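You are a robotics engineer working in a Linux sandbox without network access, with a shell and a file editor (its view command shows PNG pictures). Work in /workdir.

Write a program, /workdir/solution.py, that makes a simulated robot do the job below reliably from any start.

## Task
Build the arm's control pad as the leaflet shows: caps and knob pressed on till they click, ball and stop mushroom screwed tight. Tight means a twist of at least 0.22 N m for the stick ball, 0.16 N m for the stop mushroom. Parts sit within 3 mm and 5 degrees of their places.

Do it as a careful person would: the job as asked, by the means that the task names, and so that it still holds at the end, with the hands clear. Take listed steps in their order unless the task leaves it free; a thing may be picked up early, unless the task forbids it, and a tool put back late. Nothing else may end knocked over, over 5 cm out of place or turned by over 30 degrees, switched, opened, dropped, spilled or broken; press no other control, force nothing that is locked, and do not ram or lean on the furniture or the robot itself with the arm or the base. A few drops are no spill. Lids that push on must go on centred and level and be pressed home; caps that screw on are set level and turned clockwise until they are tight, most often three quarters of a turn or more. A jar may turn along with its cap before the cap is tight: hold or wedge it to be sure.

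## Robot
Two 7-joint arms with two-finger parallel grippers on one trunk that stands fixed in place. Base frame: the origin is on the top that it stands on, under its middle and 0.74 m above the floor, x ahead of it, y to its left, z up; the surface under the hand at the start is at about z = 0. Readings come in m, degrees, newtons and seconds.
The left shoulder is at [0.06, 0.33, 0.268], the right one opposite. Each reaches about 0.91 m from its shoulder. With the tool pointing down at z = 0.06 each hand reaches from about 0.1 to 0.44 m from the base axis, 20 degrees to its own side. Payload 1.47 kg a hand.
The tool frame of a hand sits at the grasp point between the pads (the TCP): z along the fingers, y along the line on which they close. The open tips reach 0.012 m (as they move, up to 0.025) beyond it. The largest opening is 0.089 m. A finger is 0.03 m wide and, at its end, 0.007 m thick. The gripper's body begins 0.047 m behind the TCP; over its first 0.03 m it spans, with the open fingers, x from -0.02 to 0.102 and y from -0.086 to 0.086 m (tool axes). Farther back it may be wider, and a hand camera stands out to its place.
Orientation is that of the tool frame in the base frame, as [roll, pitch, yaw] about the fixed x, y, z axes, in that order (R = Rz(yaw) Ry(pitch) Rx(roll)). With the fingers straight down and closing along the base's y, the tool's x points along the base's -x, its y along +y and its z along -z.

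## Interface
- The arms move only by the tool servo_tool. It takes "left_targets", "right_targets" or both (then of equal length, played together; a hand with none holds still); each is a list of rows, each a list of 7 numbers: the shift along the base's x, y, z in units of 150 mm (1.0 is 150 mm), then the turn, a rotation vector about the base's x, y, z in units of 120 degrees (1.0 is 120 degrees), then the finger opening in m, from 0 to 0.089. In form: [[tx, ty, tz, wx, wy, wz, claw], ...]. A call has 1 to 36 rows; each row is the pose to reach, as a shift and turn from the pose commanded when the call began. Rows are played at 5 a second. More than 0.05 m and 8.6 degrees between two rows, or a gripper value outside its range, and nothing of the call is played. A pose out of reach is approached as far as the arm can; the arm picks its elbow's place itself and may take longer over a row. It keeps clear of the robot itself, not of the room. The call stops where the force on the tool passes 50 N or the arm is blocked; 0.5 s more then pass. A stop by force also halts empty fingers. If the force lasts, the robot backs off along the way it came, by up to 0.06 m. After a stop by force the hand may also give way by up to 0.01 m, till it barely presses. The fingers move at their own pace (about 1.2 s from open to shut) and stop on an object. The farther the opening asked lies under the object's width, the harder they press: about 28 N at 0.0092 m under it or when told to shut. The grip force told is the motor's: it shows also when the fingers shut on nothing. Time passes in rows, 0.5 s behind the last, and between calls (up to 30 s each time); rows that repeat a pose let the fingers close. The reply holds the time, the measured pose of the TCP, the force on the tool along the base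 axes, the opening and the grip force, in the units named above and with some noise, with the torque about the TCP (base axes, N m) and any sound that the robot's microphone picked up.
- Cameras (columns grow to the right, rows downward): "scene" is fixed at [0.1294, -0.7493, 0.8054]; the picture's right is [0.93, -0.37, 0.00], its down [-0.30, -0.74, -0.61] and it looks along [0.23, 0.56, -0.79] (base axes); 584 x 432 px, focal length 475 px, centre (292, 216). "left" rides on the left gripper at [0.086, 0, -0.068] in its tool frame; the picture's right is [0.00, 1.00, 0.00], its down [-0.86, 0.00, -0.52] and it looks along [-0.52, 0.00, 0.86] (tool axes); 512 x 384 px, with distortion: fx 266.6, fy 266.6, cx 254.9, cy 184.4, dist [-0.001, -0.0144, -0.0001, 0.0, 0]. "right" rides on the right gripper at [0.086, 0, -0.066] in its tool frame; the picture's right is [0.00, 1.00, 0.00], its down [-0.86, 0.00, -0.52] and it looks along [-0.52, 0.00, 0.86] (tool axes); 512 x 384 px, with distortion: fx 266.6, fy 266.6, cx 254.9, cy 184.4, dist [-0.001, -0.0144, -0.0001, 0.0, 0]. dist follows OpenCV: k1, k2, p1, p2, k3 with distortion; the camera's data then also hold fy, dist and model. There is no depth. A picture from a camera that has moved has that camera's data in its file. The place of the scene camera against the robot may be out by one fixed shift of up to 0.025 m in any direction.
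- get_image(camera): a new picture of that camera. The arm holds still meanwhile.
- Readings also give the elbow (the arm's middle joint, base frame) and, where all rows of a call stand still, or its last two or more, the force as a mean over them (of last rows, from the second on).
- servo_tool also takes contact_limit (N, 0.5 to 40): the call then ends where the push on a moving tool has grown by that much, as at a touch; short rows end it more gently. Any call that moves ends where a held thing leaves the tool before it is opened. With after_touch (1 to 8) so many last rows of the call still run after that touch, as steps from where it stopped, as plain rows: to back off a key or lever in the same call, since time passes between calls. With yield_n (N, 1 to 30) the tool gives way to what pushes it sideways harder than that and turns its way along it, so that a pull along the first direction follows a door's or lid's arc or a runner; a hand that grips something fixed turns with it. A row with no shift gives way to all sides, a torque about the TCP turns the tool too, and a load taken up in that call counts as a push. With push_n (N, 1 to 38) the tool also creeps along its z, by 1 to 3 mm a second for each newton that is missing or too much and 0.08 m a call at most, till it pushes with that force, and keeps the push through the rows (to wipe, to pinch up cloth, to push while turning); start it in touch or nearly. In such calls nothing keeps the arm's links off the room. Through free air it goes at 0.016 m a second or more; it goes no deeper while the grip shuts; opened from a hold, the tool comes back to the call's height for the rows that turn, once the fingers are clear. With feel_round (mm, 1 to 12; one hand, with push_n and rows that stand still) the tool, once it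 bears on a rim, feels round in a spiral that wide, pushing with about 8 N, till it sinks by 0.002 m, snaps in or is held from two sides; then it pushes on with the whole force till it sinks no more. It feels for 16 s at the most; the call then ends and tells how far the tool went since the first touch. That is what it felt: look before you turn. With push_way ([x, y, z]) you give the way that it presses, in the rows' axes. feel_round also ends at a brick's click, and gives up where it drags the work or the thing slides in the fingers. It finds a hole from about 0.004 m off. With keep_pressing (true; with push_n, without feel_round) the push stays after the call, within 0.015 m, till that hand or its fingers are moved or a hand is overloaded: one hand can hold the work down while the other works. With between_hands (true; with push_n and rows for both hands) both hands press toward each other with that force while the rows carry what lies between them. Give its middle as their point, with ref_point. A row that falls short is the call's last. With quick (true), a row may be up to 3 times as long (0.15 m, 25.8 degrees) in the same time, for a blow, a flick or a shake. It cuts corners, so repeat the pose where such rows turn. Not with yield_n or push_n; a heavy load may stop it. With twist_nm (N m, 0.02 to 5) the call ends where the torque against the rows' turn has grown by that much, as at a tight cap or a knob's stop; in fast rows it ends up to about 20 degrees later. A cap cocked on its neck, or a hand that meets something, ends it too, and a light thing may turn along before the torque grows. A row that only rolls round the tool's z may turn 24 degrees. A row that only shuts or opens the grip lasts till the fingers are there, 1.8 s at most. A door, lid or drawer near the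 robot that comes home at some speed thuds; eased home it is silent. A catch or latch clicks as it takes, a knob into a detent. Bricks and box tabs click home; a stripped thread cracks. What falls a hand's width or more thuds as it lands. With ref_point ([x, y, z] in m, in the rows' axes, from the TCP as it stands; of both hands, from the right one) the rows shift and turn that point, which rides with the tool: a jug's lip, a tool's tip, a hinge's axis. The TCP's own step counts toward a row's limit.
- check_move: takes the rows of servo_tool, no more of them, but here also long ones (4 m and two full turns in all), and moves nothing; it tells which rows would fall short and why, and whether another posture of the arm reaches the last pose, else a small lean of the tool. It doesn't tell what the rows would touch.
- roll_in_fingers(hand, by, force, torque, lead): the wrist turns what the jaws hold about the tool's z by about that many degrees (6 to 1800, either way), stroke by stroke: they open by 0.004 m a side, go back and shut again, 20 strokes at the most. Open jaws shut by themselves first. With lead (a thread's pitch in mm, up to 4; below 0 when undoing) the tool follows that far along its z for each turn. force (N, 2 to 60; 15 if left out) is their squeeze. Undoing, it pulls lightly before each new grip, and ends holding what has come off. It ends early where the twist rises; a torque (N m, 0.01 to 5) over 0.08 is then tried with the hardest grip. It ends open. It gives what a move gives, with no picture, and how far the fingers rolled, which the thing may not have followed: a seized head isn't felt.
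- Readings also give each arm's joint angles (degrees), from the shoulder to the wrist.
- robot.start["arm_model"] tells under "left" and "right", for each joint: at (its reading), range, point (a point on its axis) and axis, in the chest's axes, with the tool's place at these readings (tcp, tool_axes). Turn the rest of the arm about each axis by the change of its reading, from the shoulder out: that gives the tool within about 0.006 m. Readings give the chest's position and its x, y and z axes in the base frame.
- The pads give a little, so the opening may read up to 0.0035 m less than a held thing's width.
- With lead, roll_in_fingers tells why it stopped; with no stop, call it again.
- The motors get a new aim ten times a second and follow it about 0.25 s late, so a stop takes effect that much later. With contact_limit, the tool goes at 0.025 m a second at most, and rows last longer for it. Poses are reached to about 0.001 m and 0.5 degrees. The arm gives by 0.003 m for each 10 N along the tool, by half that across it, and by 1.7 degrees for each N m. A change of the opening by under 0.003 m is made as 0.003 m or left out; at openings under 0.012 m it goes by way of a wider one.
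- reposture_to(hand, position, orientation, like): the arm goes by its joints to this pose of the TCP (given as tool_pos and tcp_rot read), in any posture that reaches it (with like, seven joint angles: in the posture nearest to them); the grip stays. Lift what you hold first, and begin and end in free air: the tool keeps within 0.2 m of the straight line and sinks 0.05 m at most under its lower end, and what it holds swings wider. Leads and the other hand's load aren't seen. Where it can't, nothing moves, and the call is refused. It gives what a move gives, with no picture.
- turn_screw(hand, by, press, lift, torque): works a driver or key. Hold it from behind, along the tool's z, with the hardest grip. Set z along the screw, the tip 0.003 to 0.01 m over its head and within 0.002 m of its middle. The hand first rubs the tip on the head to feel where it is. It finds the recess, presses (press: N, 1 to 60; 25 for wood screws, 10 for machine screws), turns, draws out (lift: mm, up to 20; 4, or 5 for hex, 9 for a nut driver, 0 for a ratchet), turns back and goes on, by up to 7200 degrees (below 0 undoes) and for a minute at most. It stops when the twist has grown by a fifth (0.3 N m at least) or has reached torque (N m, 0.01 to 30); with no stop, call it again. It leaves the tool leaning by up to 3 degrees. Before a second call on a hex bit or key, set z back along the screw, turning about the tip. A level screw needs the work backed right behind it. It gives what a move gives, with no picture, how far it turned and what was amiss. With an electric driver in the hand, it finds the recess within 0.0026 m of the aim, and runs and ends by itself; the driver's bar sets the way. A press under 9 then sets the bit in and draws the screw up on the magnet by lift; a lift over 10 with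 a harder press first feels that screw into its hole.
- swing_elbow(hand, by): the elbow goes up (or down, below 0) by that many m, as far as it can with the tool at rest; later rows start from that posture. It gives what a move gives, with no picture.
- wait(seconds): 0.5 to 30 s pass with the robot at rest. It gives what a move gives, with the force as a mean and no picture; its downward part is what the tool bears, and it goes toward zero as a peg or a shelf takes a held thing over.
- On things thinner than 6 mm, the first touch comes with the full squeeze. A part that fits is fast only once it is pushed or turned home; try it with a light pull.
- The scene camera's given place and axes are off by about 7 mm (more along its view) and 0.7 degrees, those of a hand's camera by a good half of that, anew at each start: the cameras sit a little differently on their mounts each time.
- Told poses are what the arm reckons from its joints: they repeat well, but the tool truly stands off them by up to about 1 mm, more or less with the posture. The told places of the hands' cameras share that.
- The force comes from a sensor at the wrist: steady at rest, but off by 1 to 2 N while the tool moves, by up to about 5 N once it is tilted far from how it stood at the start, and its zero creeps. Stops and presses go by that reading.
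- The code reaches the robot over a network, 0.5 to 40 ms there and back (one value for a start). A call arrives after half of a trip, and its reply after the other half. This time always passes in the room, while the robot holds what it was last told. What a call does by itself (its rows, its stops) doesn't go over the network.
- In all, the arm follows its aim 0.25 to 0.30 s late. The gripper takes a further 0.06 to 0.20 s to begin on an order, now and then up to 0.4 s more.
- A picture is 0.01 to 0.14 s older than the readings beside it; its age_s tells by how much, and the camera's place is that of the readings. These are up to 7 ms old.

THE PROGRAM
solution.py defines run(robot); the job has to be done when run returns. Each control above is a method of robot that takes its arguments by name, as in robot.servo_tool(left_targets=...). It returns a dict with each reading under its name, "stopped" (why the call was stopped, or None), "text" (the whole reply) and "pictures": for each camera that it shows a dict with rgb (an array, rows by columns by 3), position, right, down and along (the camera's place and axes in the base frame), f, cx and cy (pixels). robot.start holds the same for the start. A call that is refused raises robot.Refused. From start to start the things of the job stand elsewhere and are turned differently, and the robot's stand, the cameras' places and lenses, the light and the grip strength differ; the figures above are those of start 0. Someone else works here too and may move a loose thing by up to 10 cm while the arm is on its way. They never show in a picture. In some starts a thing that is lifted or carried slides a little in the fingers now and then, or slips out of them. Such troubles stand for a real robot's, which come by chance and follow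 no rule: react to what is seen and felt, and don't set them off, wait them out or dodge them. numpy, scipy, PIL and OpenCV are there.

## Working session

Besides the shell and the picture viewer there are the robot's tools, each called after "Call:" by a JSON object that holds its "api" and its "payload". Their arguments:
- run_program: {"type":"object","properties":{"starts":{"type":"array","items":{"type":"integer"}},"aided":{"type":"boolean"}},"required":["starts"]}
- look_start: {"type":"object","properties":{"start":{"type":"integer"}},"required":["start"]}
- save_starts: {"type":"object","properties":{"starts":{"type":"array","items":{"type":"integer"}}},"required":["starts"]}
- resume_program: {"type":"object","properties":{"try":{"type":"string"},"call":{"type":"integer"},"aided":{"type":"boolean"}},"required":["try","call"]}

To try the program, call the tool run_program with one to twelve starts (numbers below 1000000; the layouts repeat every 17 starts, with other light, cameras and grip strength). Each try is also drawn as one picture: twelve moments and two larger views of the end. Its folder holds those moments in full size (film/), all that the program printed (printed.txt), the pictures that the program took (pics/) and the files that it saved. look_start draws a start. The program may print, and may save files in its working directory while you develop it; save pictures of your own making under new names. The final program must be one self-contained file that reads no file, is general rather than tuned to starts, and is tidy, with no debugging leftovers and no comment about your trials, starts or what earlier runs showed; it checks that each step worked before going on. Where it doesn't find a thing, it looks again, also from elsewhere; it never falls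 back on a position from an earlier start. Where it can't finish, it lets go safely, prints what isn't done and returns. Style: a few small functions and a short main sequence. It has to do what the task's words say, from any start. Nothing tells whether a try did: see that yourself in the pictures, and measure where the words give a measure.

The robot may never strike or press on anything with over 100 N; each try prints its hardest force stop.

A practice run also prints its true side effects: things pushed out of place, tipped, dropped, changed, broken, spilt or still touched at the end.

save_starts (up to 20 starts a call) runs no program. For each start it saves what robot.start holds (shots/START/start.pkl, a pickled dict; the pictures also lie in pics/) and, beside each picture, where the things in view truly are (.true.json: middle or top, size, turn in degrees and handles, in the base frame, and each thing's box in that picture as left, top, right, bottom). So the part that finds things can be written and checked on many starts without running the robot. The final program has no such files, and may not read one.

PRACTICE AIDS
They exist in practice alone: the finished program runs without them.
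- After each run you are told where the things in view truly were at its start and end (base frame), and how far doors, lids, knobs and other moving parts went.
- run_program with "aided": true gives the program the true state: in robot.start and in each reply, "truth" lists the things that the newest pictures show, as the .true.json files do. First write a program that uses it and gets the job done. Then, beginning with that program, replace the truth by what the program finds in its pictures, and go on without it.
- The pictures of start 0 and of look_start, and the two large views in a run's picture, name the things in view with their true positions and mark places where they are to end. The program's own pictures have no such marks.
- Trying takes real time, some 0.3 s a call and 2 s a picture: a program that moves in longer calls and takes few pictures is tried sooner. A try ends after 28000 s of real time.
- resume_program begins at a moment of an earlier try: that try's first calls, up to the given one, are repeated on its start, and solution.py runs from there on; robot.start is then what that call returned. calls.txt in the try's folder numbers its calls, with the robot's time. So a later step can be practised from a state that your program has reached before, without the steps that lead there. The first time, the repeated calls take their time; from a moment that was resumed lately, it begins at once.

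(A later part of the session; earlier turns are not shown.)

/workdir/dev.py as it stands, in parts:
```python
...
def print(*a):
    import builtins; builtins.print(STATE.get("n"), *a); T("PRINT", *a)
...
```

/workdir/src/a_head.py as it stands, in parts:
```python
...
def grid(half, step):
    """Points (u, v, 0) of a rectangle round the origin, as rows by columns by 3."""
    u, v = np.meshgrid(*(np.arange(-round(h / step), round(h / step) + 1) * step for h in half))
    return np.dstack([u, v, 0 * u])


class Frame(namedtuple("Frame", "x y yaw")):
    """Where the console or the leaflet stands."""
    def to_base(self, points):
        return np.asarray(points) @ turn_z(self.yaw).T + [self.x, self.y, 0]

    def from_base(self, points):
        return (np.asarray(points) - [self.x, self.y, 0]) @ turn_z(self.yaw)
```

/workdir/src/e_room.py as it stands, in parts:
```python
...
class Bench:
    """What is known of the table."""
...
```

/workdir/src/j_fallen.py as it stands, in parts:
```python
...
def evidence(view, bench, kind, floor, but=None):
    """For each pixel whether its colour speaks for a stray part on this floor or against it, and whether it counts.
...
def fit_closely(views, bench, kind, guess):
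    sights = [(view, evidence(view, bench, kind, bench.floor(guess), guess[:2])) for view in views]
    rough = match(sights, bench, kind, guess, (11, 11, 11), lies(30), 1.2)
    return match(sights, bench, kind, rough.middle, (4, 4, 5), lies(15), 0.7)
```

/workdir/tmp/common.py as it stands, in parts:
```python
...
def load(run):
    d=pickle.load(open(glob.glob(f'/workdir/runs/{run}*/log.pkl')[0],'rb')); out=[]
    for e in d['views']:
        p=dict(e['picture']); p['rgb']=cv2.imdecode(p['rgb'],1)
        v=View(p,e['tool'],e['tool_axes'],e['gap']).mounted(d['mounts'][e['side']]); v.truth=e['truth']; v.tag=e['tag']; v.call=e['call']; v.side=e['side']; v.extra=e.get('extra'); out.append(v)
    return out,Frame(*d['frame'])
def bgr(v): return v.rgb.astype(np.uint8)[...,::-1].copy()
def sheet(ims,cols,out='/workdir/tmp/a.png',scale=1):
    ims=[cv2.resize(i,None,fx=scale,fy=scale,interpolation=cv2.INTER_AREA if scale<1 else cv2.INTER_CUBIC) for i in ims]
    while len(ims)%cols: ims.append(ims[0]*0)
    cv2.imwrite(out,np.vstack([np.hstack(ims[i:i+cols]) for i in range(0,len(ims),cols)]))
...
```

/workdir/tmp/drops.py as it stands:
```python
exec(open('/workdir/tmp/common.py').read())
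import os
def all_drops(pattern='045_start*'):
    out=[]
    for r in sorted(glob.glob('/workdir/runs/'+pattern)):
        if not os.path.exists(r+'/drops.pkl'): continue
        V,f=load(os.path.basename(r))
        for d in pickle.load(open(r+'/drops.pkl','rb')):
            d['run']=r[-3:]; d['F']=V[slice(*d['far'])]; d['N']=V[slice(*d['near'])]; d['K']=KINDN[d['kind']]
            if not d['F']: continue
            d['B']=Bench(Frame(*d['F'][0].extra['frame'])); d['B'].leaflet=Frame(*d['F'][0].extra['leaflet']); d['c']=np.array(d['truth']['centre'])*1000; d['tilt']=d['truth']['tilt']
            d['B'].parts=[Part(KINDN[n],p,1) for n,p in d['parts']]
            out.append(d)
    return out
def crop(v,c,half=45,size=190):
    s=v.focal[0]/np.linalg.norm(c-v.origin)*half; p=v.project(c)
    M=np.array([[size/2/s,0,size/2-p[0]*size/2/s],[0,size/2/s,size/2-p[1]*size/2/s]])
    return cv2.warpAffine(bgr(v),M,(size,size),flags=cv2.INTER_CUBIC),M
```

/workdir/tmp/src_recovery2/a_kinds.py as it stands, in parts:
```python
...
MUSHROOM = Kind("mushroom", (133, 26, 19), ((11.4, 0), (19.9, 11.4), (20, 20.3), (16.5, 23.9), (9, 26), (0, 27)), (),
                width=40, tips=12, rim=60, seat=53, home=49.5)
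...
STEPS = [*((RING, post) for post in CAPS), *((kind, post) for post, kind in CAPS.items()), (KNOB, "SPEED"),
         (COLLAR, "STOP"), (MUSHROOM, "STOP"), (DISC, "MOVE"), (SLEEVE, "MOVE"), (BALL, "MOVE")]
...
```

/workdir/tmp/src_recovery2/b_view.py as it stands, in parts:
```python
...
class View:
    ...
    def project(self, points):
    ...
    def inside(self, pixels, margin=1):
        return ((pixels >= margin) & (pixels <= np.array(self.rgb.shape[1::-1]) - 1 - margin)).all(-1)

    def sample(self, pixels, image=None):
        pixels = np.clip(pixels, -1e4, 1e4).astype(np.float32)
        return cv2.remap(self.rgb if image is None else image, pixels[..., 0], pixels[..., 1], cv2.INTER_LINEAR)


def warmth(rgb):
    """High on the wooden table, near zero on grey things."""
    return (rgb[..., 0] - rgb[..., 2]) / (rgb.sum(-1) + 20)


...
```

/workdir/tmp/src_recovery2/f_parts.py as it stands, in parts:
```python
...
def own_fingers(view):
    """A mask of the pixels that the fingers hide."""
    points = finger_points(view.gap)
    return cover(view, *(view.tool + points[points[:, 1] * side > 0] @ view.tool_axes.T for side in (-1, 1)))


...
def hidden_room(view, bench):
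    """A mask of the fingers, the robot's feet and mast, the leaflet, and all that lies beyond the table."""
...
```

Call:
{"api": "run_program", "payload": {"starts": [811,814,817,822], "aided": true}}

```text
start 811: the program ran to its end; ended at 1527 s after 883 calls; force stops 0; side effects: none; picture: runs/052_start811/film.png
truly, at the start (base frame, m): pad console middle [0.325, 0.17, 0.04], turned -135.0 degrees; button ring middle [0.28, 0.307, 0.006], turned 51.0 degrees; button ring middle [0.709, 0.24, 0.006], turned -45.0 degrees; button ring middle [0.422, 0.369, 0.006], turned 47.0 degrees; button ring middle [0.329, 0.38, 0.006], turned -180.0 degrees; dust disc middle [0.567, 0.427, 0.006], turned -133.0 degrees; stick sleeve middle [0.431, 0.096, 0.011], turned 95.0 degrees; stop collar middle [0.157, -0.175, 0.006], turned 171.0 degrees; button cap middle [0.377, 0.018, 0.01], turned 95.0 degrees; button cap middle [0.091, 0.104, 0.01], turned -13.0 degrees; button cap middle [0.482, 0.119, 0.01], turned -35.0 degrees; button cap middle [0.212, 0.362, 0.01], turned -16.0 degrees; button cap middle [0.52, 0.336, 0.01], turned 6.0 degrees; stick ball middle [0.283, -0.055, 0.016], turned 106.0 degrees; stop mushroom middle [0.167, 0.281, 0.014], turned 153.0 degrees; speed knob middle [0.257, 0.409, 0.01], turned -146.0 degrees
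truly, at the end (base frame, m): pad console middle [0.325, 0.17, 0.04], turned -135.0 degrees; button ring middle [0.3, 0.196, 0.042], turned -88.0 degrees; button ring middle [0.34, 0.155, 0.042], turned -18.0 degrees; button ring middle [0.229, 0.125, 0.042], turned -42.0 degrees; button ring middle [0.265, 0.16, 0.042], turned -28.0 degrees; dust disc middle [0.37, 0.246, 0.042], turned -67.0 degrees; stick sleeve middle [0.369, 0.246, 0.059], turned -27.0 degrees; stop collar middle [0.272, 0.066, 0.042], turned -149.0 degrees; button cap middle [0.3, 0.195, 0.055], turned -86.0 degrees; button cap middle [0.264, 0.16, 0.055], turned 105.0 degrees; button cap middle [0.229, 0.125, 0.055], turned -3.0 degrees; button cap middle [0.341, 0.154, 0.055], turned 15.0 degrees; button cap middle [0.305, 0.119, 0.055], turned 155.0 degrees; stick ball middle [0.37, 0.246, 0.085], turned -4.0 degrees; stop mushroom middle [0.272, 0.065, 0.063], turned -141.0 degrees; speed knob middle [0.406, 0.177, 0.05], turned 59.0 degrees
73 > ['heard: thud'] at [  0. -38. 140.]
73 DROP ring way
74 Trying again: the ring is no longer in the fingers.
103 fit 0.9  [189 126  16] t15
112 fit 0.1  [96 80 33] t75
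123 fit 0.1  [180 236  17] t105
143 fit 2.0  [ 253 -252    6] t0 true 0 e1
152 fit 2.0  [ 252 -252    6] t0 true 0 e1
186 fit 1.9  [234  28   6] t0 true 0 e1
327 DROP purple cap way
328 Trying again: the purple cap is no longer in the fingers.
349 fit 1.4  [-1 52 52] t90 true 90 e1
382 fit 2.2  [-242   72   10] t0 true 0 e0
461 DROP blue cap way
462 Trying again: the blue cap is no longer in the fingers.
492 fit 0.1  [371 133   9] t180
523 fit 2.1  [-21  56  45] t0 true 0 e1
555 fit 2.2  [-239   31   10] t0 true 0 e1
615 DROP collar way
616 Trying again: the collar is no longer in the fingers.
637 fit 2.5  [218  52   7] t0 true 180 e1
688 DROP mushroom post
689 Trying again: the mushroom is no longer in the fingers.
716 > ['heard: thud'] at [-85. -24. 139.]
716 DROP dust disc way
717 Trying again: the dust disc is no longer in the fingers.
737 fit 1.7  [-329  -18    7] t0 true 0 e1
746 > ['heard: thud'] at [-167.   -4.  122.]
746 Trying again: the dust disc is no longer in the fingers.
766 fit 1.7  [-181   -1    6] t0 true 0 e1
820 DROP ball way
821 Trying again: the ball is no longer in the fingers.
849 fit 1.2  [ 36 116  16] t0 true 0 e1
881 The control pad is built.
883 {'get_image': [234.0, 252.0], 'reposture_to': [278.0, 766.0], 'servo_tool': [368.0, 746.0], 'roll_in_fingers': [3.0, 258.0]} cpu 164 pictures 233 real 2191 sim 1528

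start 814: the program ran to its end; ended at 1505 s after 934 calls; force stops 0; side effects: none; picture: runs/052_start814/film.png
truly, at the start (base frame, m): pad console middle [0.36, -0.2, 0.04], turned -90.0 degrees; button ring middle [0.281, -0.461, 0.006], turned 166.0 degrees; button ring middle [0.174, 0.105, 0.006], turned -93.0 degrees; button ring middle [0.111, -0.204, 0.006], turned -157.0 degrees; button ring middle [0.437, -0.513, 0.006], turned 86.0 degrees; button ring middle [0.326, -0.007, 0.006], turned 103.0 degrees; dust disc middle [0.228, -0.024, 0.006], turned -98.0 degrees; stick sleeve middle [0.243, -0.107, 0.011], turned 176.0 degrees; stop collar middle [0.228, -0.289, 0.006], turned 13.0 degrees; button cap middle [0.358, 0.164, 0.01], turned -16.0 degrees; button cap middle [0.522, -0.487, 0.01], turned 98.0 degrees; button cap middle [0.489, -0.204, 0.01], turned -70.0 degrees; button cap middle [0.1, -0.136, 0.01], turned -3.0 degrees; button cap middle [0.143, -0.066, 0.01], turned -39.0 degrees; stick ball middle [0.211, -0.213, 0.016], turned -86.0 degrees; stop mushroom middle [0.36, -0.407, 0.014], turned 107.0 degrees
truly, at the end (base frame, m): pad console middle [0.36, -0.2, 0.04], turned -90.0 degrees; button ring middle [0.324, -0.3, 0.042], turned -74.0 degrees; button ring middle [0.324, -0.2, 0.042], turned -78.0 degrees; button ring middle [0.382, -0.25, 0.042], turned -138.0 degrees; button ring middle [0.324, -0.25, 0.042], turned -160.0 degrees; button ring middle [0.382, -0.2, 0.042], turned 113.0 degrees; dust disc middle [0.228, -0.024, 0.006], turned -98.0 degrees; stick sleeve middle [0.243, -0.107, 0.011], turned 176.0 degrees; stop collar middle [0.397, -0.312, 0.042], turned 92.0 degrees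; button cap middle [0.324, -0.2, 0.055], turned -28.0 degrees; button cap middle [0.324, -0.25, 0.055], turned -158.0 degrees; button cap middle [0.324, -0.3, 0.055], turned -6.0 degrees; button cap middle [0.382, -0.2, 0.055], turned 9.0 degrees; button cap middle [0.382, -0.25, 0.055], turned -168.0 degrees; stick ball middle [0.211, -0.213, 0.016], turned -86.0 degrees; stop mushroom middle [0.569, -0.214, 0.014], turned 18.0 degrees
198 DROP purple cap way
199 Trying again: the purple cap is no longer in the fingers.
219 fit 1.4  [33 -7 51] t90 true 90 e1
250 fit 2.3  [285 -78  10] t0 true 0 e1
255 Trying again: the purple cap is not where it was seen.
258 Trying again: the purple cap is not where it was seen.
322 DROP green cap post
323 Trying again: the green cap is no longer in the fingers.
343 fit 2.2  [-68  11  45] t0 true 0 e1
375 fit 2.2  [-240  -29   10] t0 true 0 e1
402 Trying again: the amber cap is not where it was seen.
416 DROP amber cap post
417 Trying again: the amber cap is no longer in the fingers.
474 DROP knob way
475 Trying again: the knob is no longer in the fingers.
504 fit -0.2  [200  -4  15] t30
513 fit 1.0  [  92 -134   20] t30
531 fit 1.0  [  87 -136   20] t30
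559 fit 1.5  [-404  112   16] t90 true 90 e5
593 fit 2.4  [-251   49   10] t0 true 0 e0
677 DROP mushroom post
678 Trying again: the mushroom is no longer in the fingers.
726 fit 0.4  [ 15 208  14] t165 true 180 e0
738 fit 0.0  [ 81 258  21] t120
932 Stopped: no mushroom stands on the table. Not done: mushroom on STOP, dust disc on MOVE, sleeve on MOVE, ball on MOVE
934 {'get_image': [258.0, 279.0], 'reposture_to': [359.0, 886.0], 'servo_tool': [317.0, 667.0]} cpu 202 pictures 257 real 2040 sim 1505

start 817: the program ran to its end; ended at 1455 s after 842 calls; force stops 0; side effects: none; picture: runs/052_start817/film.png
truly, at the start (base frame, m): pad console middle [0.354, 0.194, 0.04], turned -134.0 degrees; button ring middle [0.065, 0.078, 0.006], turned -56.0 degrees; button ring middle [0.226, 0.271, 0.006], turned 91.0 degrees; button ring middle [0.452, 0.372, 0.006], turned -90.0 degrees; button ring middle [0.328, -0.042, 0.006], turned -128.0 degrees; button ring middle [0.302, 0.469, 0.006], turned 120.0 degrees; dust disc middle [0.613, 0.378, 0.006], turned 26.0 degrees; stick sleeve middle [0.21, 0.063, 0.011], turned -121.0 degrees; stop collar middle [0.093, -0.087, 0.006], turned -41.0 degrees; button cap middle [0.553, 0.289, 0.01], turned -25.0 degrees; button cap middle [0.17, -0.165, 0.01], turned -75.0 degrees; button cap middle [0.466, 0.112, 0.01], turned -177.0 degrees; button cap middle [0.084, 0.162, 0.01], turned -148.0 degrees; button cap middle [0.176, 0.362, 0.01], turned -98.0 degrees; stick ball middle [0.036, 0.237, 0.016], turned 15.0 degrees; stop mushroom middle [0.11, 0.01, 0.014], turned -62.0 degrees
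truly, at the end (base frame, m): pad console middle [0.354, 0.194, 0.04], turned -134.0 degrees; button ring middle [0.37, 0.18, 0.042], turned -71.0 degrees; button ring middle [0.335, 0.144, 0.042], turned 161.0 degrees; button ring middle [0.294, 0.184, 0.042], turned -70.0 degrees; button ring middle [0.259, 0.148, 0.042], turned -21.0 degrees; button ring middle [0.328, 0.219, 0.042], turned 136.0 degrees; dust disc middle [0.397, 0.27, 0.042], turned -112.0 degrees; stick sleeve middle [0.397, 0.27, 0.059], turned -134.0 degrees; stop collar middle [0.302, 0.088, 0.042], turned 7.0 degrees; button cap middle [0.328, 0.219, 0.055], turned 49.0 degrees; button cap middle [0.293, 0.184, 0.055], turned 40.0 degrees; button cap middle [0.258, 0.148, 0.055], turned -123.0 degrees; button cap middle [0.37, 0.179, 0.055], turned -29.0 degrees; button cap middle [0.335, 0.143, 0.055], turned -67.0 degrees; stick ball middle [0.397, 0.271, 0.085], turned -63.0 degrees; stop mushroom middle [0.302, 0.089, 0.063], turned 4.0 degrees
116 DROP ring way
117 Trying again: the ring is no longer in the fingers.
137 fit 1.3  [88 16 42] t0 true 0 e0
168 fit 1.9  [272  61   6] t0 true 0 e1
200 > ['heard: thud'] at [101. -37. 140.]
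200 DROP ring way
201 Trying again: the ring is no longer in the fingers.
222 fit 1.9  [265  40   6] t0 true 180 e1
327 DROP green cap way
328 Trying again: the green cap is no longer in the fingers.
348 fit 2.1  [-69   2  45] t0 true 0 e1
380 fit 2.1  [-120 -178   10] t0 true 0 e0
415 DROP amber cap way
416 Trying again: the amber cap is no longer in the fingers.
436 fit 2.2  [128  -1  46] t0 true 0 e1
467 fit 2.3  [270  60  10] t0 true 0 e1
527 DROP knob post
528 Trying again: the knob is no longer in the fingers.
570 > ['heard: thud'] at [112.  34. 140.]
570 DROP collar way
571 Trying again: the collar is no longer in the fingers.
592 fit 2.5  [225   6   7] t0 true 180 e1
644 DROP mushroom post
645 Trying again: the mushroom is no longer in the fingers.
695 DROP sleeve post
696 Trying again: the sleeve is no longer in the fingers.
840 The control pad is built.
842 {'get_image': [194.0, 213.0], 'reposture_to': [234.0, 619.0], 'servo_tool': [409.0, 847.0], 'roll_in_fingers': [3.0, 285.0]} cpu 192 pictures 193 real 2164 sim 1455

start 822: the program ran to its end; ended at 2146 s after 1207 calls; force stops 0; side effects: none; picture: runs/052_start822/film.png
truly, at the start (base frame, m): pad console middle [0.347, 0.111, 0.04], turned -135.0 degrees; button ring middle [0.145, -0.081, 0.006], turned 152.0 degrees; button ring middle [0.497, 0.444, 0.006], turned 77.0 degrees; button ring middle [0.413, 0.466, 0.006], turned -122.0 degrees; button ring middle [0.464, 0.297, 0.006], turned -25.0 degrees; button ring middle [0.65, 0.243, 0.006], turned -31.0 degrees; dust disc middle [0.532, 0.213, 0.006], turned 39.0 degrees; stick sleeve middle [0.124, 0.105, 0.011], turned -83.0 degrees; button cap middle [0.294, 0.234, 0.01], turned 93.0 degrees; button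 cap middle [0.209, 0.207, 0.01], turned 52.0 degrees; button cap middle [0.377, -0.042, 0.01], turned 56.0 degrees; button cap middle [0.505, 0.089, 0.01], turned 114.0 degrees; stick ball middle [0.113, 0.022, 0.016], turned 148.0 degrees; stop mushroom middle [0.039, -0.146, 0.014], turned 109.0 degrees; speed knob middle [0.215, 0.367, 0.01], turned -5.0 degrees; leaflet middle [0.595, -0.048, 0.133], turned -136.0 degrees
truly, at the end (base frame, m): pad console middle [0.347, 0.111, 0.04], turned -135.0 degrees; button ring middle [0.363, 0.095, 0.042], turned -56.0 degrees; button ring middle [0.322, 0.137, 0.042], turned 107.0 degrees; button ring middle [0.287, 0.101, 0.042], turned -117.0 degrees; button ring middle [0.328, 0.061, 0.042], turned 25.0 degrees; button ring middle [0.252, 0.066, 0.042], turned 24.0 degrees; dust disc middle [0.391, 0.187, 0.042], turned -142.0 degrees; stick sleeve middle [0.391, 0.188, 0.059], turned 10.0 degrees; stop collar middle [0.295, 0.007, 0.042], turned 114.0 degrees; button cap middle [0.322, 0.137, 0.055], turned -120.0 degrees; button cap middle [0.287, 0.101, 0.055], turned -94.0 degrees; button cap middle [0.252, 0.065, 0.055], turned 134.0 degrees; button cap middle [0.363, 0.096, 0.055], turned 111.0 degrees; button cap middle [0.328, 0.06, 0.055], turned 179.0 degrees; stick ball middle [0.391, 0.187, 0.085], turned 59.0 degrees; stop mushroom middle [0.294, 0.006, 0.063], turned 34.0 degrees
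85 DROP ring post
86 Trying again: the ring is no longer in the fingers.
120 DROP ring way
121 Trying again: the ring is no longer in the fingers.
142 fit 1.0  [  28 -167    9] t0
151 fit 0.8  [ -62 -100   17] t90 true 90 e1
181 fit 1.1  [-150 -179   17] t90 true 90 e1
215 fit 1.9  [-141 -170    7] t0 true 180 e1
319 > ['heard: thud'] at [  0. -37. 140.]
319 DROP green cap way
320 Trying again: the green cap is no longer in the fingers.
340 fit 1.8  [ -12 -212   14] t60 true 55 e1
385 fit 2.1  [-114 -173   10] t0 true 0 e1
411 Trying again: the amber cap is not where it was seen.
495 DROP knob way
496 Trying again: the knob is no longer in the fingers.
516 fit 2.3  [-119 -102   11] t90 true 90 e1
549 fit 2.4  [-107 -169   11] t0 true 0 e2
615 DROP mushroom post
616 Trying again: the mushroom is no longer in the fingers.
637 fit 1.2  [114 178  19] t135 true 126 e2
670 fit 1.3  [224  65  21] t90 true 90 e1
703 fit 1.8  [234  66  14] t0 true 0 e0
741 > ['heard: thud'] at [-85. -23. 140.]
741 DROP dust disc way
742 Trying again: the dust disc is no longer in the fingers.
762 fit 1.7  [-191   52    6] t0 true 0 e1
796 DROP sleeve way
797 Trying again: the sleeve is no longer in the fingers.
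817 fit 0.6  [-47 -45  44] t90 true 90 e1
849 fit 1.5  [-107 -168   11] t180 true 180 e1
889 DROP ball post
890 Trying again: the ball is no longer in the fingers.
922 fit 1.5  [-37  15  53] t135 true 133 e1
956 fit 1.6  [-38  15  52] t135 true 132 e1
989 fit 1.5  [-37  15  53] t135 true 132 e1
1025 fit 1.5  [-37  15  52] t135 true 132 e1
1060 fit 1.5  [-37  15  53] t135 true 133 e1
1094 fit 1.5  [-37  15  53] t135 true 132 e1
1133 fit 1.5  [-105 -171   17] t45 true 47 e1
1170 fit 1.5  [-118 -174   16] t0 true 0 e1
1205 The control pad is built.
1207 {'get_image': [319.0, 349.0], 'reposture_to': [391.0, 1073.0], 'servo_tool': [487.0, 1082.0], 'roll_in_fingers': [3.0, 311.0]} cpu 269 pictures 318 real 3088 sim 2146
```

```bash
cd /workdir; export OMP_NUM_THREADS=1; cat tmp/t61.py; python3 tmp/t61.py 052_start814 "(718,726)" x; awk '$1>=918 && $1<=1105' runs/052_start822/trace.txt | grep -v "look_round\|look_at\|LOOK" | cut -c1-170 | head -70; grep "GRIP " runs/052_start822/trace.txt | tail -12
```

```text
exec(open('/workdir/tmp/drops.py').read())
V,f=load(sys.argv[1]); a,b=eval(sys.argv[2]); W=[v for v in V if a<=v.call<=b]
print([v.call for v in W])
sheet([bgr(v) for v in W],3)
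seen={}
for v in V:
    if v.call>=a:
        for t in v.truth or []:
            if sys.argv[3] in t['name']: seen.setdefault(tuple(f.from_base(np.array(t['centre'])*1000).round()),[]).append((v.call,t.get('tilt')))
for k,x in seen.items(): print(np.array(k),len(x),x[:3])
[720, 722, 724, 726]
923 1544 l retrieve/take_stray/approach T [-45.9   7.7 140.2] f [1.3 0.6 0.5] tz -0.08 g 88.8 tilt 35.0  
924 1546 l retrieve/take_stray/grip T [-46.1   7.6 140.4] f [0.8 0.7 0.4] tz -0.1 g 41.6 tilt 35.0  left joints allow a turn about the tool's z of: [240.0, -110.0]
925 1550 l retrieve/take_stray T [-45.9   7.5  71.7] f [0.9 0.3 1.2] tz -0.09 g 41.6 tilt 35.0 contact=4 row 18 (): touch by as much as was asked; the commanded pose now 
926 1551 l retrieve/take_stray/lift T [-45.3   7.4 139.5] f [0.8 0.5 0.4] tz -0.08 g 41.6 tilt 35.0  left joints allow a turn about the tool's z of: [240.0, -110.0]
957 1606 l retrieve/take_stray/approach T [-47.8  10.6 139.7] f [ 0.6  0.9 -0.1] tz -0.11 g 88.8 tilt 35.0  
958 1607 l retrieve/take_stray/grip T [-47.3  10.6 139.9] f [ 0.9  0.4 -0.1] tz -0.07 g 42.4 tilt 35.0  left joints allow a turn about the tool's z of: [230.0, -120.0]
959 1612 l retrieve/take_stray T [-47.8  11.9  75.4] f [ 0.4 -0.3  0.9] tz -0.04 g 42.4 tilt 35.0 contact=4 row 19 (): touch by as much as was asked; the commanded pose n
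960 1613 l retrieve/take_stray/lift T [-47.2  11.1 139.5] f [1.6 0.6 0.2] tz -0.08 g 42.4 tilt 34.9  left joints allow a turn about the tool's z of: [230.0, -120.0]
990 1667 l retrieve/take_stray/approach T [-45.2   1.6 230.2] f [ 0.7  0.9 -0.4] tz -0.12 g 88.4 tilt 40.1  
991 1672 l retrieve/take_stray/approach T [-47.5   6.7 139.8] f [-1.3 -0.8  0.1] tz -0.11 g 88.4 tilt 45.2  
992 1674 l retrieve/take_stray/grip T [-47.5   6.7 139.7] f [-1.  -0.7  0.3] tz -0.11 g 42.4 tilt 45.2  left joints allow a turn about the tool's z of: [40.0, -300.0]
993 1679 l retrieve/take_stray T [-48.1   6.5  70.3] f [-0.6  0.1  1.4] tz -0.1 g 42.0 tilt 44.8 contact=4 row 19 (): touch by as much as was asked; the commanded pose no
994 1680 l retrieve/take_stray/lift T [-48.    6.2 139.8] f [-0.8 -0.9 -0.2] tz -0.12 g 42.4 tilt 44.7  left joints allow a turn about the tool's z of: [40.0, -300.0]
1026 1733 l retrieve/take_stray/approach T [-68.2 -10.8 140.2] f [ 1.   0.9 -0.1] tz -0.08 g 88.8 tilt 25.0  
1027 1735 l retrieve/take_stray/grip T [-68.3 -10.9 140.1] f [ 1.   0.7 -0.1] tz -0.07 g 42.4 tilt 25.0  left joints allow a turn about the tool's z of: [320.0, -100.0]
1028 1739 l retrieve/take_stray T [-44.4   8.9  73.4] f [0.6 0.  0.6] tz -0.07 g 42.4 tilt 25.0 contact=4 row 20 (): touch by as much as was asked; the commanded pose now
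1029 1740 l retrieve/take_stray/lift T [-68.9 -11.  140.2] f [ 0.8  0.6 -0.4] tz -0.06 g 42.4 tilt 25.0  left joints allow a turn about the tool's z of: [320.0, -100.0]
1061 1802 l retrieve/take_stray/approach T [-74.6 -15.6 139.6] f [ 0.8  0.3 -0.4] tz -0.04 g 88.4 tilt 25.3  
1062 1804 l retrieve/take_stray/grip T [-74.6 -15.4 139.7] f [0.8 0.5 0. ] tz -0.06 g 50.4 tilt 25.0  left joints allow a turn about the tool's z of: [320.0, -100.0]
1063 1809 l retrieve/take_stray T [-48.2   5.   70.4] f [ 1.  -1.   1.8] tz -0.05 g 50.4 tilt 25.0 contact=4 row 21 (): touch by as much as was asked; the commanded pose 
1064 1810 l retrieve/take_stray/lift T [-73.6 -14.8 140.1] f [ 0.6  0.8 -0. ] tz -0.06 g 50.4 tilt 24.5  left joints allow a turn about the tool's z of: [320.0, -100.0]
1095 1872 l retrieve/take_stray/approach T [-50.8   3.5 140.4] f [1.1 0.8 0.3] tz -0.1 g 88.8 tilt 34.9  
1096 1873 l retrieve/take_stray/grip T [-50.7   3.5 140.4] f [1.1 0.8 0.3] tz -0.1 g 50.0 tilt 35.0  left joints allow a turn about the tool's z of: [240.0, -110.0]
1097 1878 l retrieve/take_stray T [-51.3   3.6  67.4] f [ 1.1 -0.3  1.2] tz -0.06 g 50.0 tilt 35.0 contact=4 row 19 (): touch by as much as was asked; the commanded pose 
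1098 1879 l retrieve/take_stray/grip T [-51.4   3.7  67.4] f [1.  0.5 0.7] tz -0.05 g 34.4 tilt 35.0  left joints allow a turn about the tool's z of: [220.0, -120.0]
1099 1882 l retrieve/take_stray/comes_free F [-27.5  22.   72.1] f [ 1.2  0.9 -0.1] tz -0.11 g 34.4 tilt 34.9 contact=3.5  left joints allow a turn about the tool's z of:
1100 1885 l retrieve/take_stray/comes_free F [-27.9  22.3 101.5] f [ 1.   0.4 -0. ] tz -0.06 g 34.4 tilt 34.9 contact=5  left joints allow a turn about the tool's z of: [
1101 1886 l take_stray/comes_free/lift F [-27.8  22.  136.9] f [ 1.2  0.8 -0.3] tz -0.1 g 34.4 tilt 35.0  left joints allow a turn about the tool's z of: [240.0, -110.0]
1102 1888 l set_down/set_down/approach F [-27.9  22.  227.3] f [0.9 0.7 0.4] tz -0.09 g 34.4 tilt 34.9  
1103 1890 l set_down/set_down/approach F [ -88.8 -104.8  155.6] f [ 1.  -1.3  0.2] tz -0.11 g 34.4 tilt 41.8  
1104 1893 l set_down/set_down/approach F [-118.5 -178.9  110.6] f [-1.  -1.1  0.2] tz -0.16 g 34.4 tilt 54.8  
   GRIP left Grip(roll=np.float64(237.85714285714286), lean=-55, shift=-7, spare=16) roll 265 upright 4 foot [-6.28  0.   29.18]
   GRIP left Grip(roll=np.float64(309.6), lean=25, shift=0, spare=16) roll 320 upright -65 foot [-9.06  0.   26.53]
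   GRIP left Grip(roll=np.float64(497.6470588235294), lean=-15, shift=0, spare=16) roll 189 upright -150 foot [-6.75  0.    6.81]
   GRIP left Grip(roll=np.float64(14.4), lean=-45, shift=0, spare=16) roll 80 upright 45 foot [ 9.55  0.   28.05]
   GRIP left Grip(roll=np.float64(194.4), lean=25, shift=0, spare=16) roll 221 upright -65 foot [-9.97  0.   30.05]
   GRIP left Grip(roll=np.float64(264.70588235294116), lean=35, shift=0, spare=8) roll 295 upright -100 foot [-15.81   0.    16.12]
   GRIP left Grip(roll=np.float64(249.70588235294116), lean=35, shift=0, spare=8) roll 280 upright -101 foot [-15.76   0.    15.85]
   GRIP left Grip(roll=np.float64(84.70588235294117), lean=-45, shift=0, spare=8) roll 115 upright 90 foot [16.05  0.   18.91]
   GRIP left Grip(roll=np.float64(264.70588235294116), lean=25, shift=0, spare=8) roll 296 upright -110 foot [-15.08   0.    13.42]
   GRIP left Grip(roll=np.float64(264.70588235294116), lean=25, shift=-7, spare=16) roll 295 upright -110 foot [-22.08   0.    13.42]
   GRIP left Grip(roll=np.float64(264.70588235294116), lean=35, shift=-7, spare=16) roll 294 upright -100 foot [-22.81   0.    19.12]
   GRIP left Grip(roll=np.float64(275.29411764705884), lean=0, shift=0, spare=16) roll 281 upright 45 foot [11.35  0.   27.26]
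```

View /workdir/tmp/a.png

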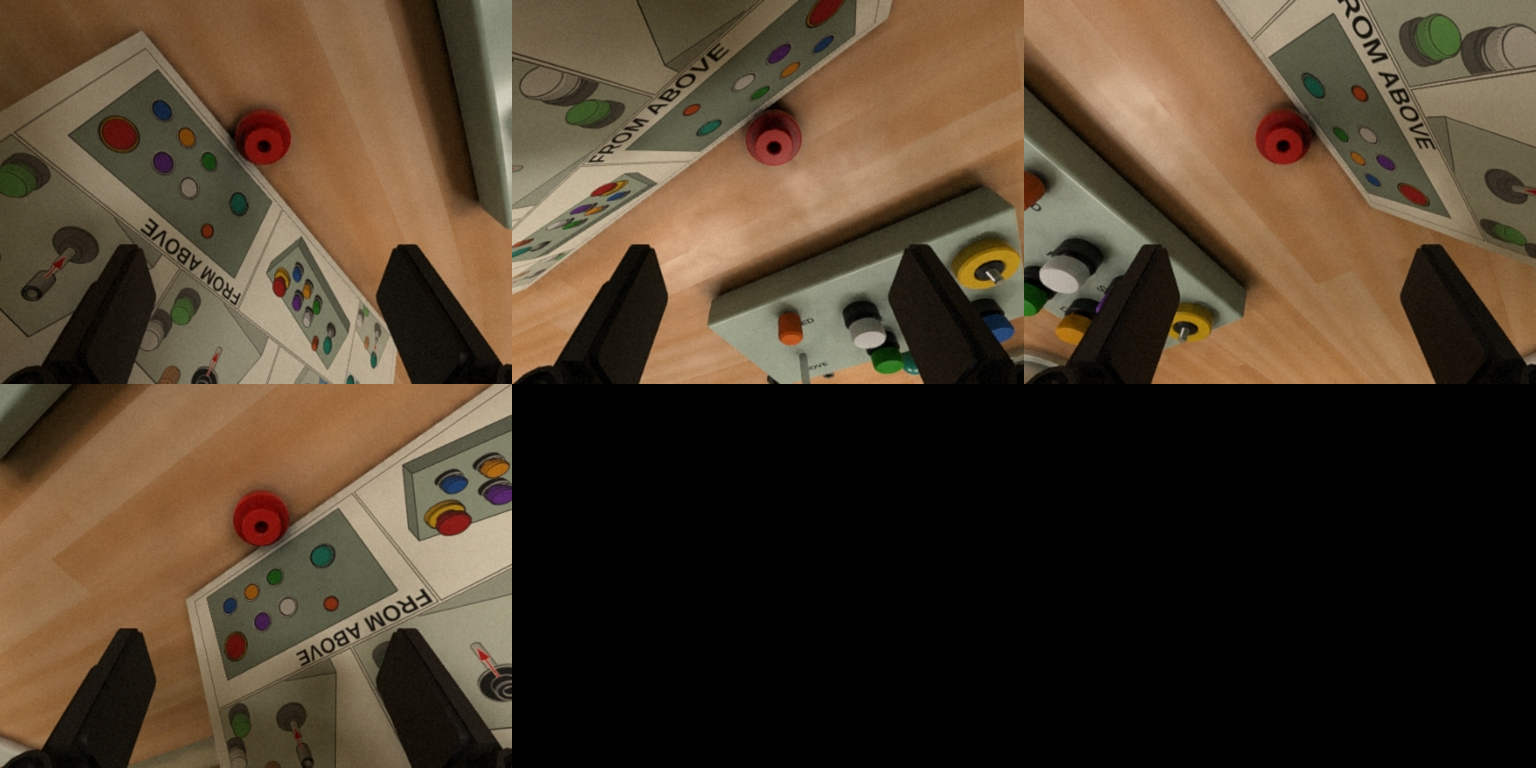

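```bash
cd /workdir; export OMP_NUM_THREADS=1; cat > tmp/t76.py <<'E'
exec(open('/workdir/tmp/drops.py').read())
V,f=load('052_start814'); W=[v for v in V if 718<=v.call<=726]
B=Bench(Frame(*W[0].extra['frame'])); B.leaflet=Frame(*W[0].extra['leaflet']); B.done=STEPS[:12]
print(B.frame,B.leaflet,B.frame.from_base([*B.leaflet[:2],0]))
print([t for v in V[:12] for t in v.truth if 'leaf' in t['name']][:1])
ims=[]
for v in W:
    im=bgr(v); m=hidden_room(v,B)>0.5; im[m]=im[m]//2+np.uint8([100,0,0]); ims.append(im)
    e=evidence(v,B,MUSHROOM,0); ims.append(cv2.cvtColor(np.uint8(128+120*e[...,0]),cv2.COLOR_GRAY2BGR))
sheet(ims,4,scale=0.75)
k=fit_closely(W,B,MUSHROOM,B.frame.to_base([15,208,14])); print(k[1:])
for r in sorted(glob.glob('runs/05[012]*/log.pkl')):
    d=pickle.load(open(r,'rb')); t=[t for e in d['views'] for t in e['truth'] or [] if 'leaf' in t['name']]
    L=Frame(*d['views'][-1]['extra']['leaflet'])
    if t: print(r[5:17],L.from_base(np.array(t[0]['centre'])*1000).round(),round(t[0].get('turn',t[0].get('yaw',0))-L.yaw,1),Frame(*d['frame']).from_base([*L[:2],0]).round())
E
python3 tmp/t76.py
```

```text
Frame(x=np.float64(361.590670477596), y=np.float64(-200.10630830606988), yaw=np.float64(-89.86193703630444)) Frame(x=np.float64(555.2609087649415), y=np.float64(-105.03685035437444), yaw=np.float64(-87.87570890761475)) [-94.6 193.9   0. ]
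[]
(np.float64(0.44010281562805176), array([ 569.63, -214.61,   13.  ]), 180, np.float64(0.0))
050_start804 [  4.  92. 133.] 0.2 [-40. 205.   0.]
050_start809 [  3.  95. 133.] -0.3 [-25. 213.   0.]
050_start810 [ -1.  94. 133.] -0.2 [-47. 209.   0.]
051_start809 [  1.  95. 133.] -0.0 [-25. 214.   0.]
051_start813 [ -8.  97. 133.] 0.4 [-44. 189.   0.]
052_start822 [  4.  93. 133.] -0.6 [-64. 194.   0.]
```

View /workdir/tmp/a.png

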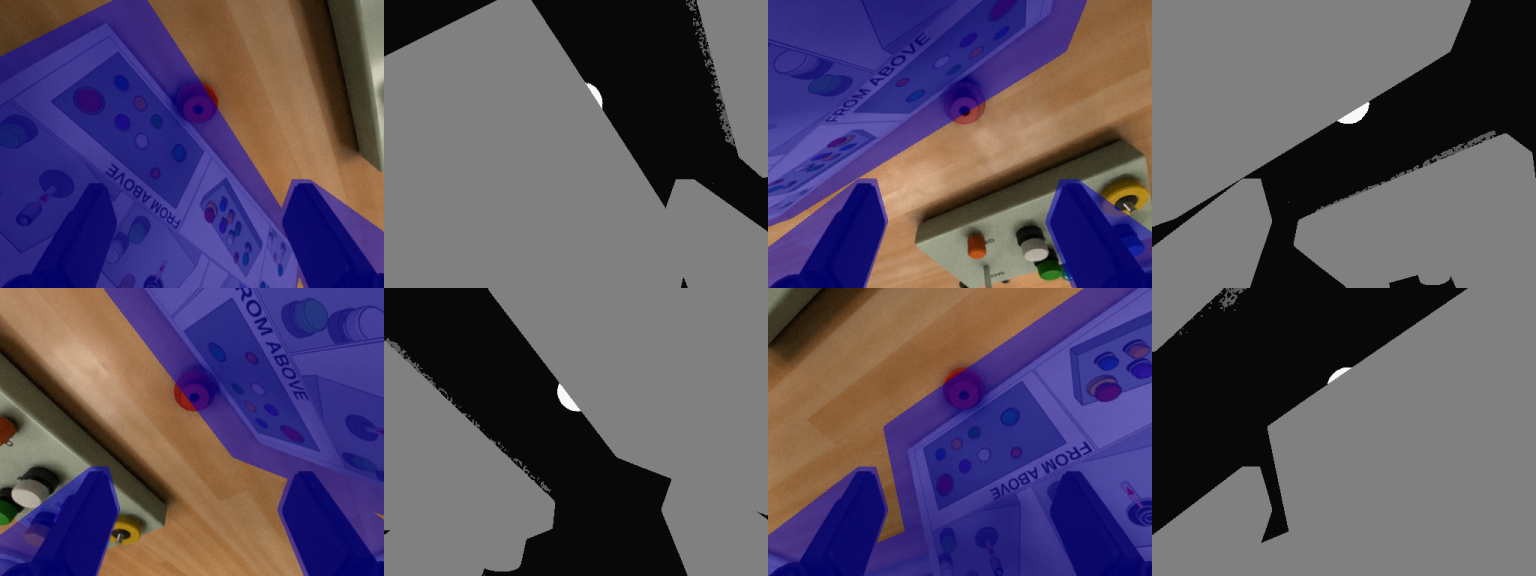

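```bash
cd /workdir; export OMP_NUM_THREADS=1; cat > tmp/t77.py <<'E'
exec(open('/workdir/tmp/drops.py').read())
V,f=load('052_start814'); W=[v for v in V if 'calib' in v.tag]
B=Bench(Frame(*V[-1].extra['frame'])); B.leaflet=Frame(*V[-1].extra['leaflet'])
ims=[]
for v in W:
    im=bgr(v); cv2.polylines(im,[np.int32(v.project(B.leaflet.to_base([(u,0,0) for u in range(-210,211,10)])))],False,(255,0,0),1); ims.append(im)
sheet(ims,4,scale=0.75)
E
python3 tmp/t77.py
```

```text
(no output)
```

View /workdir/tmp/a.png

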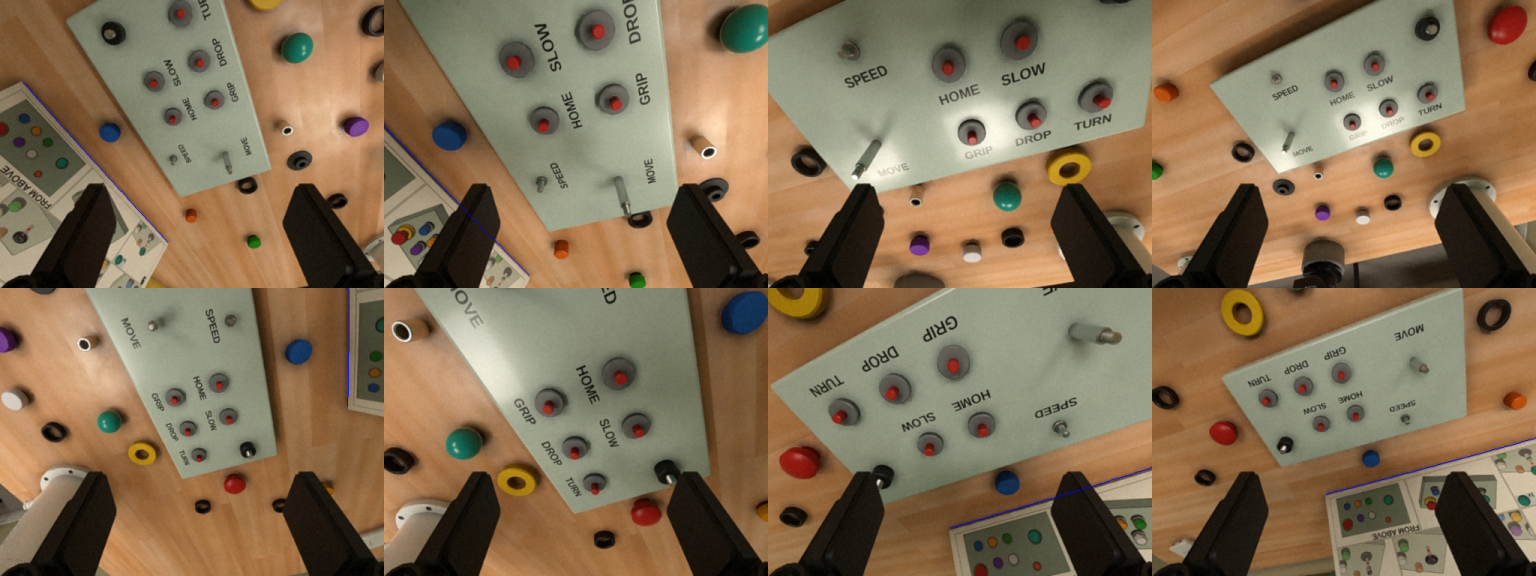

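```bash
cd /workdir; export OMP_NUM_THREADS=1; cat > tmp/t78.py <<'E'
exec(open('/workdir/tmp/drops.py').read())
def offset(v,L):
    P=L.to_base(grid((190,50),2.0)); px=v.project(P); ok=v.inside(px)&(v.sample(px,own_fingers(v))<0.5)
    cols=ok.all(0)
    if cols.sum()<30: return None
    w=warmth(v.sample(px)); prof=np.median(w[:,cols],1); d=prof[:-3]-prof[3:]
    return int((d.argmax()+1.5)*2-50) if d.max()>0.05 else None
for run in sys.argv[1:]:
    V,f=load(run); L=Frame(*V[-1].extra['leaflet'])
    O=[(v.call,o) for v in V[1:] if (o:=offset(v,L)) is not None]
    print(run,O if len(sys.argv)==2 else (np.median([o for c,o in O[:4]]),np.median([o for c,o in O[-5:]]),len(O)),flush=True)
E
python3 tmp/t78.py 052_start814
```

```text
052_start814 [(7, -1), (9, 1), (19, 3), (21, -1), (106, -5), (204, -1), (208, -1), (210, -1), (213, 1), (219, 1), (307, -1), (328, -1), (334, 1), (337, 1), (343, 1), (352, 3), (360, -1), (364, -1), (366, 1), (375, 3), (467, -1), (477, -1), (480, -1), (484, -1), (486, -1), (489, -1), (491, -3), (495, -1), (498, 1), (522, 1), (534, -5), (539, 21), (541, 31), (544, 19), (548, 27), (550, 25), (559, 23), (578, 21), (582, 27), (584, 25), (591, 21), (593, 21), (603, 25), (625, 25), (684, 27), (686, 33), (690, 33), (702, 27), (708, 35), (711, 25), (720, 27), (722, 27), (724, 29), (726, 35), (729, 27), (731, 25), (736, 29), (738, 33), (741, 25), (745, 25), (747, 25), (753, 39), (762, 23), (776, 25), (780, 19), (785, 21), (790, 23), (795, 27), (802, 27), (804, 23), (811, 21), (846, 33), (857, 25), (860, 29), (876, 23), (881, 21), (893, 23), (925, 13)]
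```

```bash
cd /workdir; export OMP_NUM_THREADS=1; awk '/^51[2-9] |^52[0-9] |^53[0-9] /{p=1} /^542 /{p=0} p' runs/052_start814/trace.txt | grep -v "      J" | cut -c1-190; python3 tmp/t61.py 052_start814 "(505,541)" knob
```

```text
512 761 r find_stray/look_round/look_at T [  90.8 -110.7  134.8] f [ 0.7  0.  -0.1] tz 0.01 g 88.7 tilt 0.1  head pan, tilt: [-17.3, 60.5]
513 LOOK 130 find_stray/look_round/look_at
PRINT fit 1.0  [  92 -134   20] t30
fit 2.4 RIVAL collar [  89 -134    7] t0 true 0 e1
514 768 r guesses/look_round/look_at T [  16.8 -138.7  176.9] f [-0.7 -0.7  0.1] tz 0.01 g 88.7 tilt 0.1  head pan, tilt: [-17.3, 60.5]
515 771 r guesses/look_round/look_at T [ -36.8 -199.5  220.3] f [-0.4  0.6 -0.1] tz 0.01 g 88.7 tilt 0.2  head pan, tilt: [-17.3, 60.5]
516 LOOK 131 guesses/look_round/look_at
517 774 r guesses/look_round/look_at T [ -73.  -182.4  220. ] f [-0.8 -0.2  0. ] tz 0.01 g 88.7 tilt 0.1  head pan, tilt: [-17.3, 60.5]
518 LOOK 132 guesses/look_round/look_at
519 776 r guesses/look_round/look_at T [ -90.8 -219.8  220. ] f [ 0.7 -0.7  0.1] tz 0.01 g 88.7 tilt 0.2  head pan, tilt: [-17.3, 60.5]
520 LOOK 133 guesses/look_round/look_at
521 779 r guesses/look_round/look_at T [ -54.3 -236.7  219.9] f [0.5 0.7 0.3] tz 0.01 g 88.7 tilt 0.2  head pan, tilt: [-17.3, 60.5]
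522 LOOK 134 guesses/look_round/look_at
   SCAN [ -63. -210.    0.] 4 []
523 786 r find_stray/look_round/look_at T [  -6.4 -156.8  177.1] f [-0.5 -0.8  0.1] tz 0.01 g 88.7 tilt 0.2  head pan, tilt: [-17.3, 60.5]
524 790 r find_stray/look_round/look_at T [  75.2 -114.5  135. ] f [ 0.1  0.8 -0. ] tz 0.01 g 88.7 tilt 0.2  head pan, tilt: [-17.3, 60.5]
525 LOOK 135 find_stray/look_round/look_at
526 792 r find_stray/look_round/look_at T [  75.  -114.6  134.9] f [-0.9  0.3 -0.1] tz 0.01 g 88.7 tilt 0.1  head pan, tilt: [-17.3, 60.5]
527 LOOK 136 find_stray/look_round/look_at
528 795 r find_stray/look_round/look_at T [  90.6 -110.3  134.8] f [ 0.  -0.7 -0.1] tz 0.01 g 88.7 tilt 0.1  head pan, tilt: [-17.3, 60.5]
529 LOOK 137 find_stray/look_round/look_at
530 797 r find_stray/look_round/look_at T [  90.4 -110.6  134.7] f [ 0.8 -0.4  0.2] tz 0.01 g 88.7 tilt 0.2  head pan, tilt: [-17.3, 60.5]
531 LOOK 138 find_stray/look_round/look_at
PRINT fit 1.0  [  87 -136   20] t30
fit 2.5 RIVAL collar [  88 -134    7] t0 true 0 e1
532 804 r guesses/look_round/look_at T [ 50.8  85.2 295.5] f [-1.  -0.4  0. ] tz 0.01 g 88.7 tilt 0.7  head pan, tilt: [-17.3, 60.5]
533 807 r guesses/look_round/look_at T [ -6.7 281.1 304.7] f [0.1 0.8 0.1] tz 0.01 g 88.7 tilt 0.1  head pan, tilt: [-17.3, 60.5]
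534 LOOK 139 guesses/look_round/look_at
535 810 r guesses/look_round/look_at T [ 23.5 156.8 249.9] f [-0.5  0.3  0.2] tz 0.01 g 88.7 tilt 0.1  head pan, tilt: [-17.3, 60.5]
536 812 r guesses/look_round/look_at T [ 61. -10. 140.] f [-0.9 -0.6 -0.2] tz 0.01 g 88.7 tilt 0.3  head pan, tilt: [-17.3, 60.5]
537 814 r guesses/look_round/look_at T [ -2.  153.6 213.4] f [-0.5 -0.9  0. ] tz 0.01 g 88.7 tilt 0.1  head pan, tilt: [-17.3, 60.5]
538 815 r guesses/look_round/look_at T [-74.6 283.5 220.2] f [-0.4 -1.   0.4] tz 0.01 g 88.7 tilt 0.1  head pan, tilt: [-17.3, 60.5]
539 LOOK 140 guesses/look_round/look_at
540 819 r guesses/look_round/look_at T [-75.3 282.7 219.9] f [ 0.9 -0.1  0. ] tz 0.02 g 88.7 tilt 0.1  head pan, tilt: [-17.3, 60.5]
541 LOOK 141 guesses/look_round/look_at
   SCAN [-62. 310.   0.] 3 []
[507, 509, 511, 513, 516, 518, 520, 522, 525, 527, 529, 531, 534, 539, 541]
[-404.  112.   11.] 10 [(516, 90), (534, 90), (539, 90)]
[-251.   47.  123.] 1 [(571, 10)]
[-251.   49.   10.] 9 [(578, 0), (580, 0), (584, 0)]
[-62.  52. 120.] 1 [(603, 0)]
[-62.  51.  50.] 48 [(625, 0), (636, 0), (645, 0)]
```

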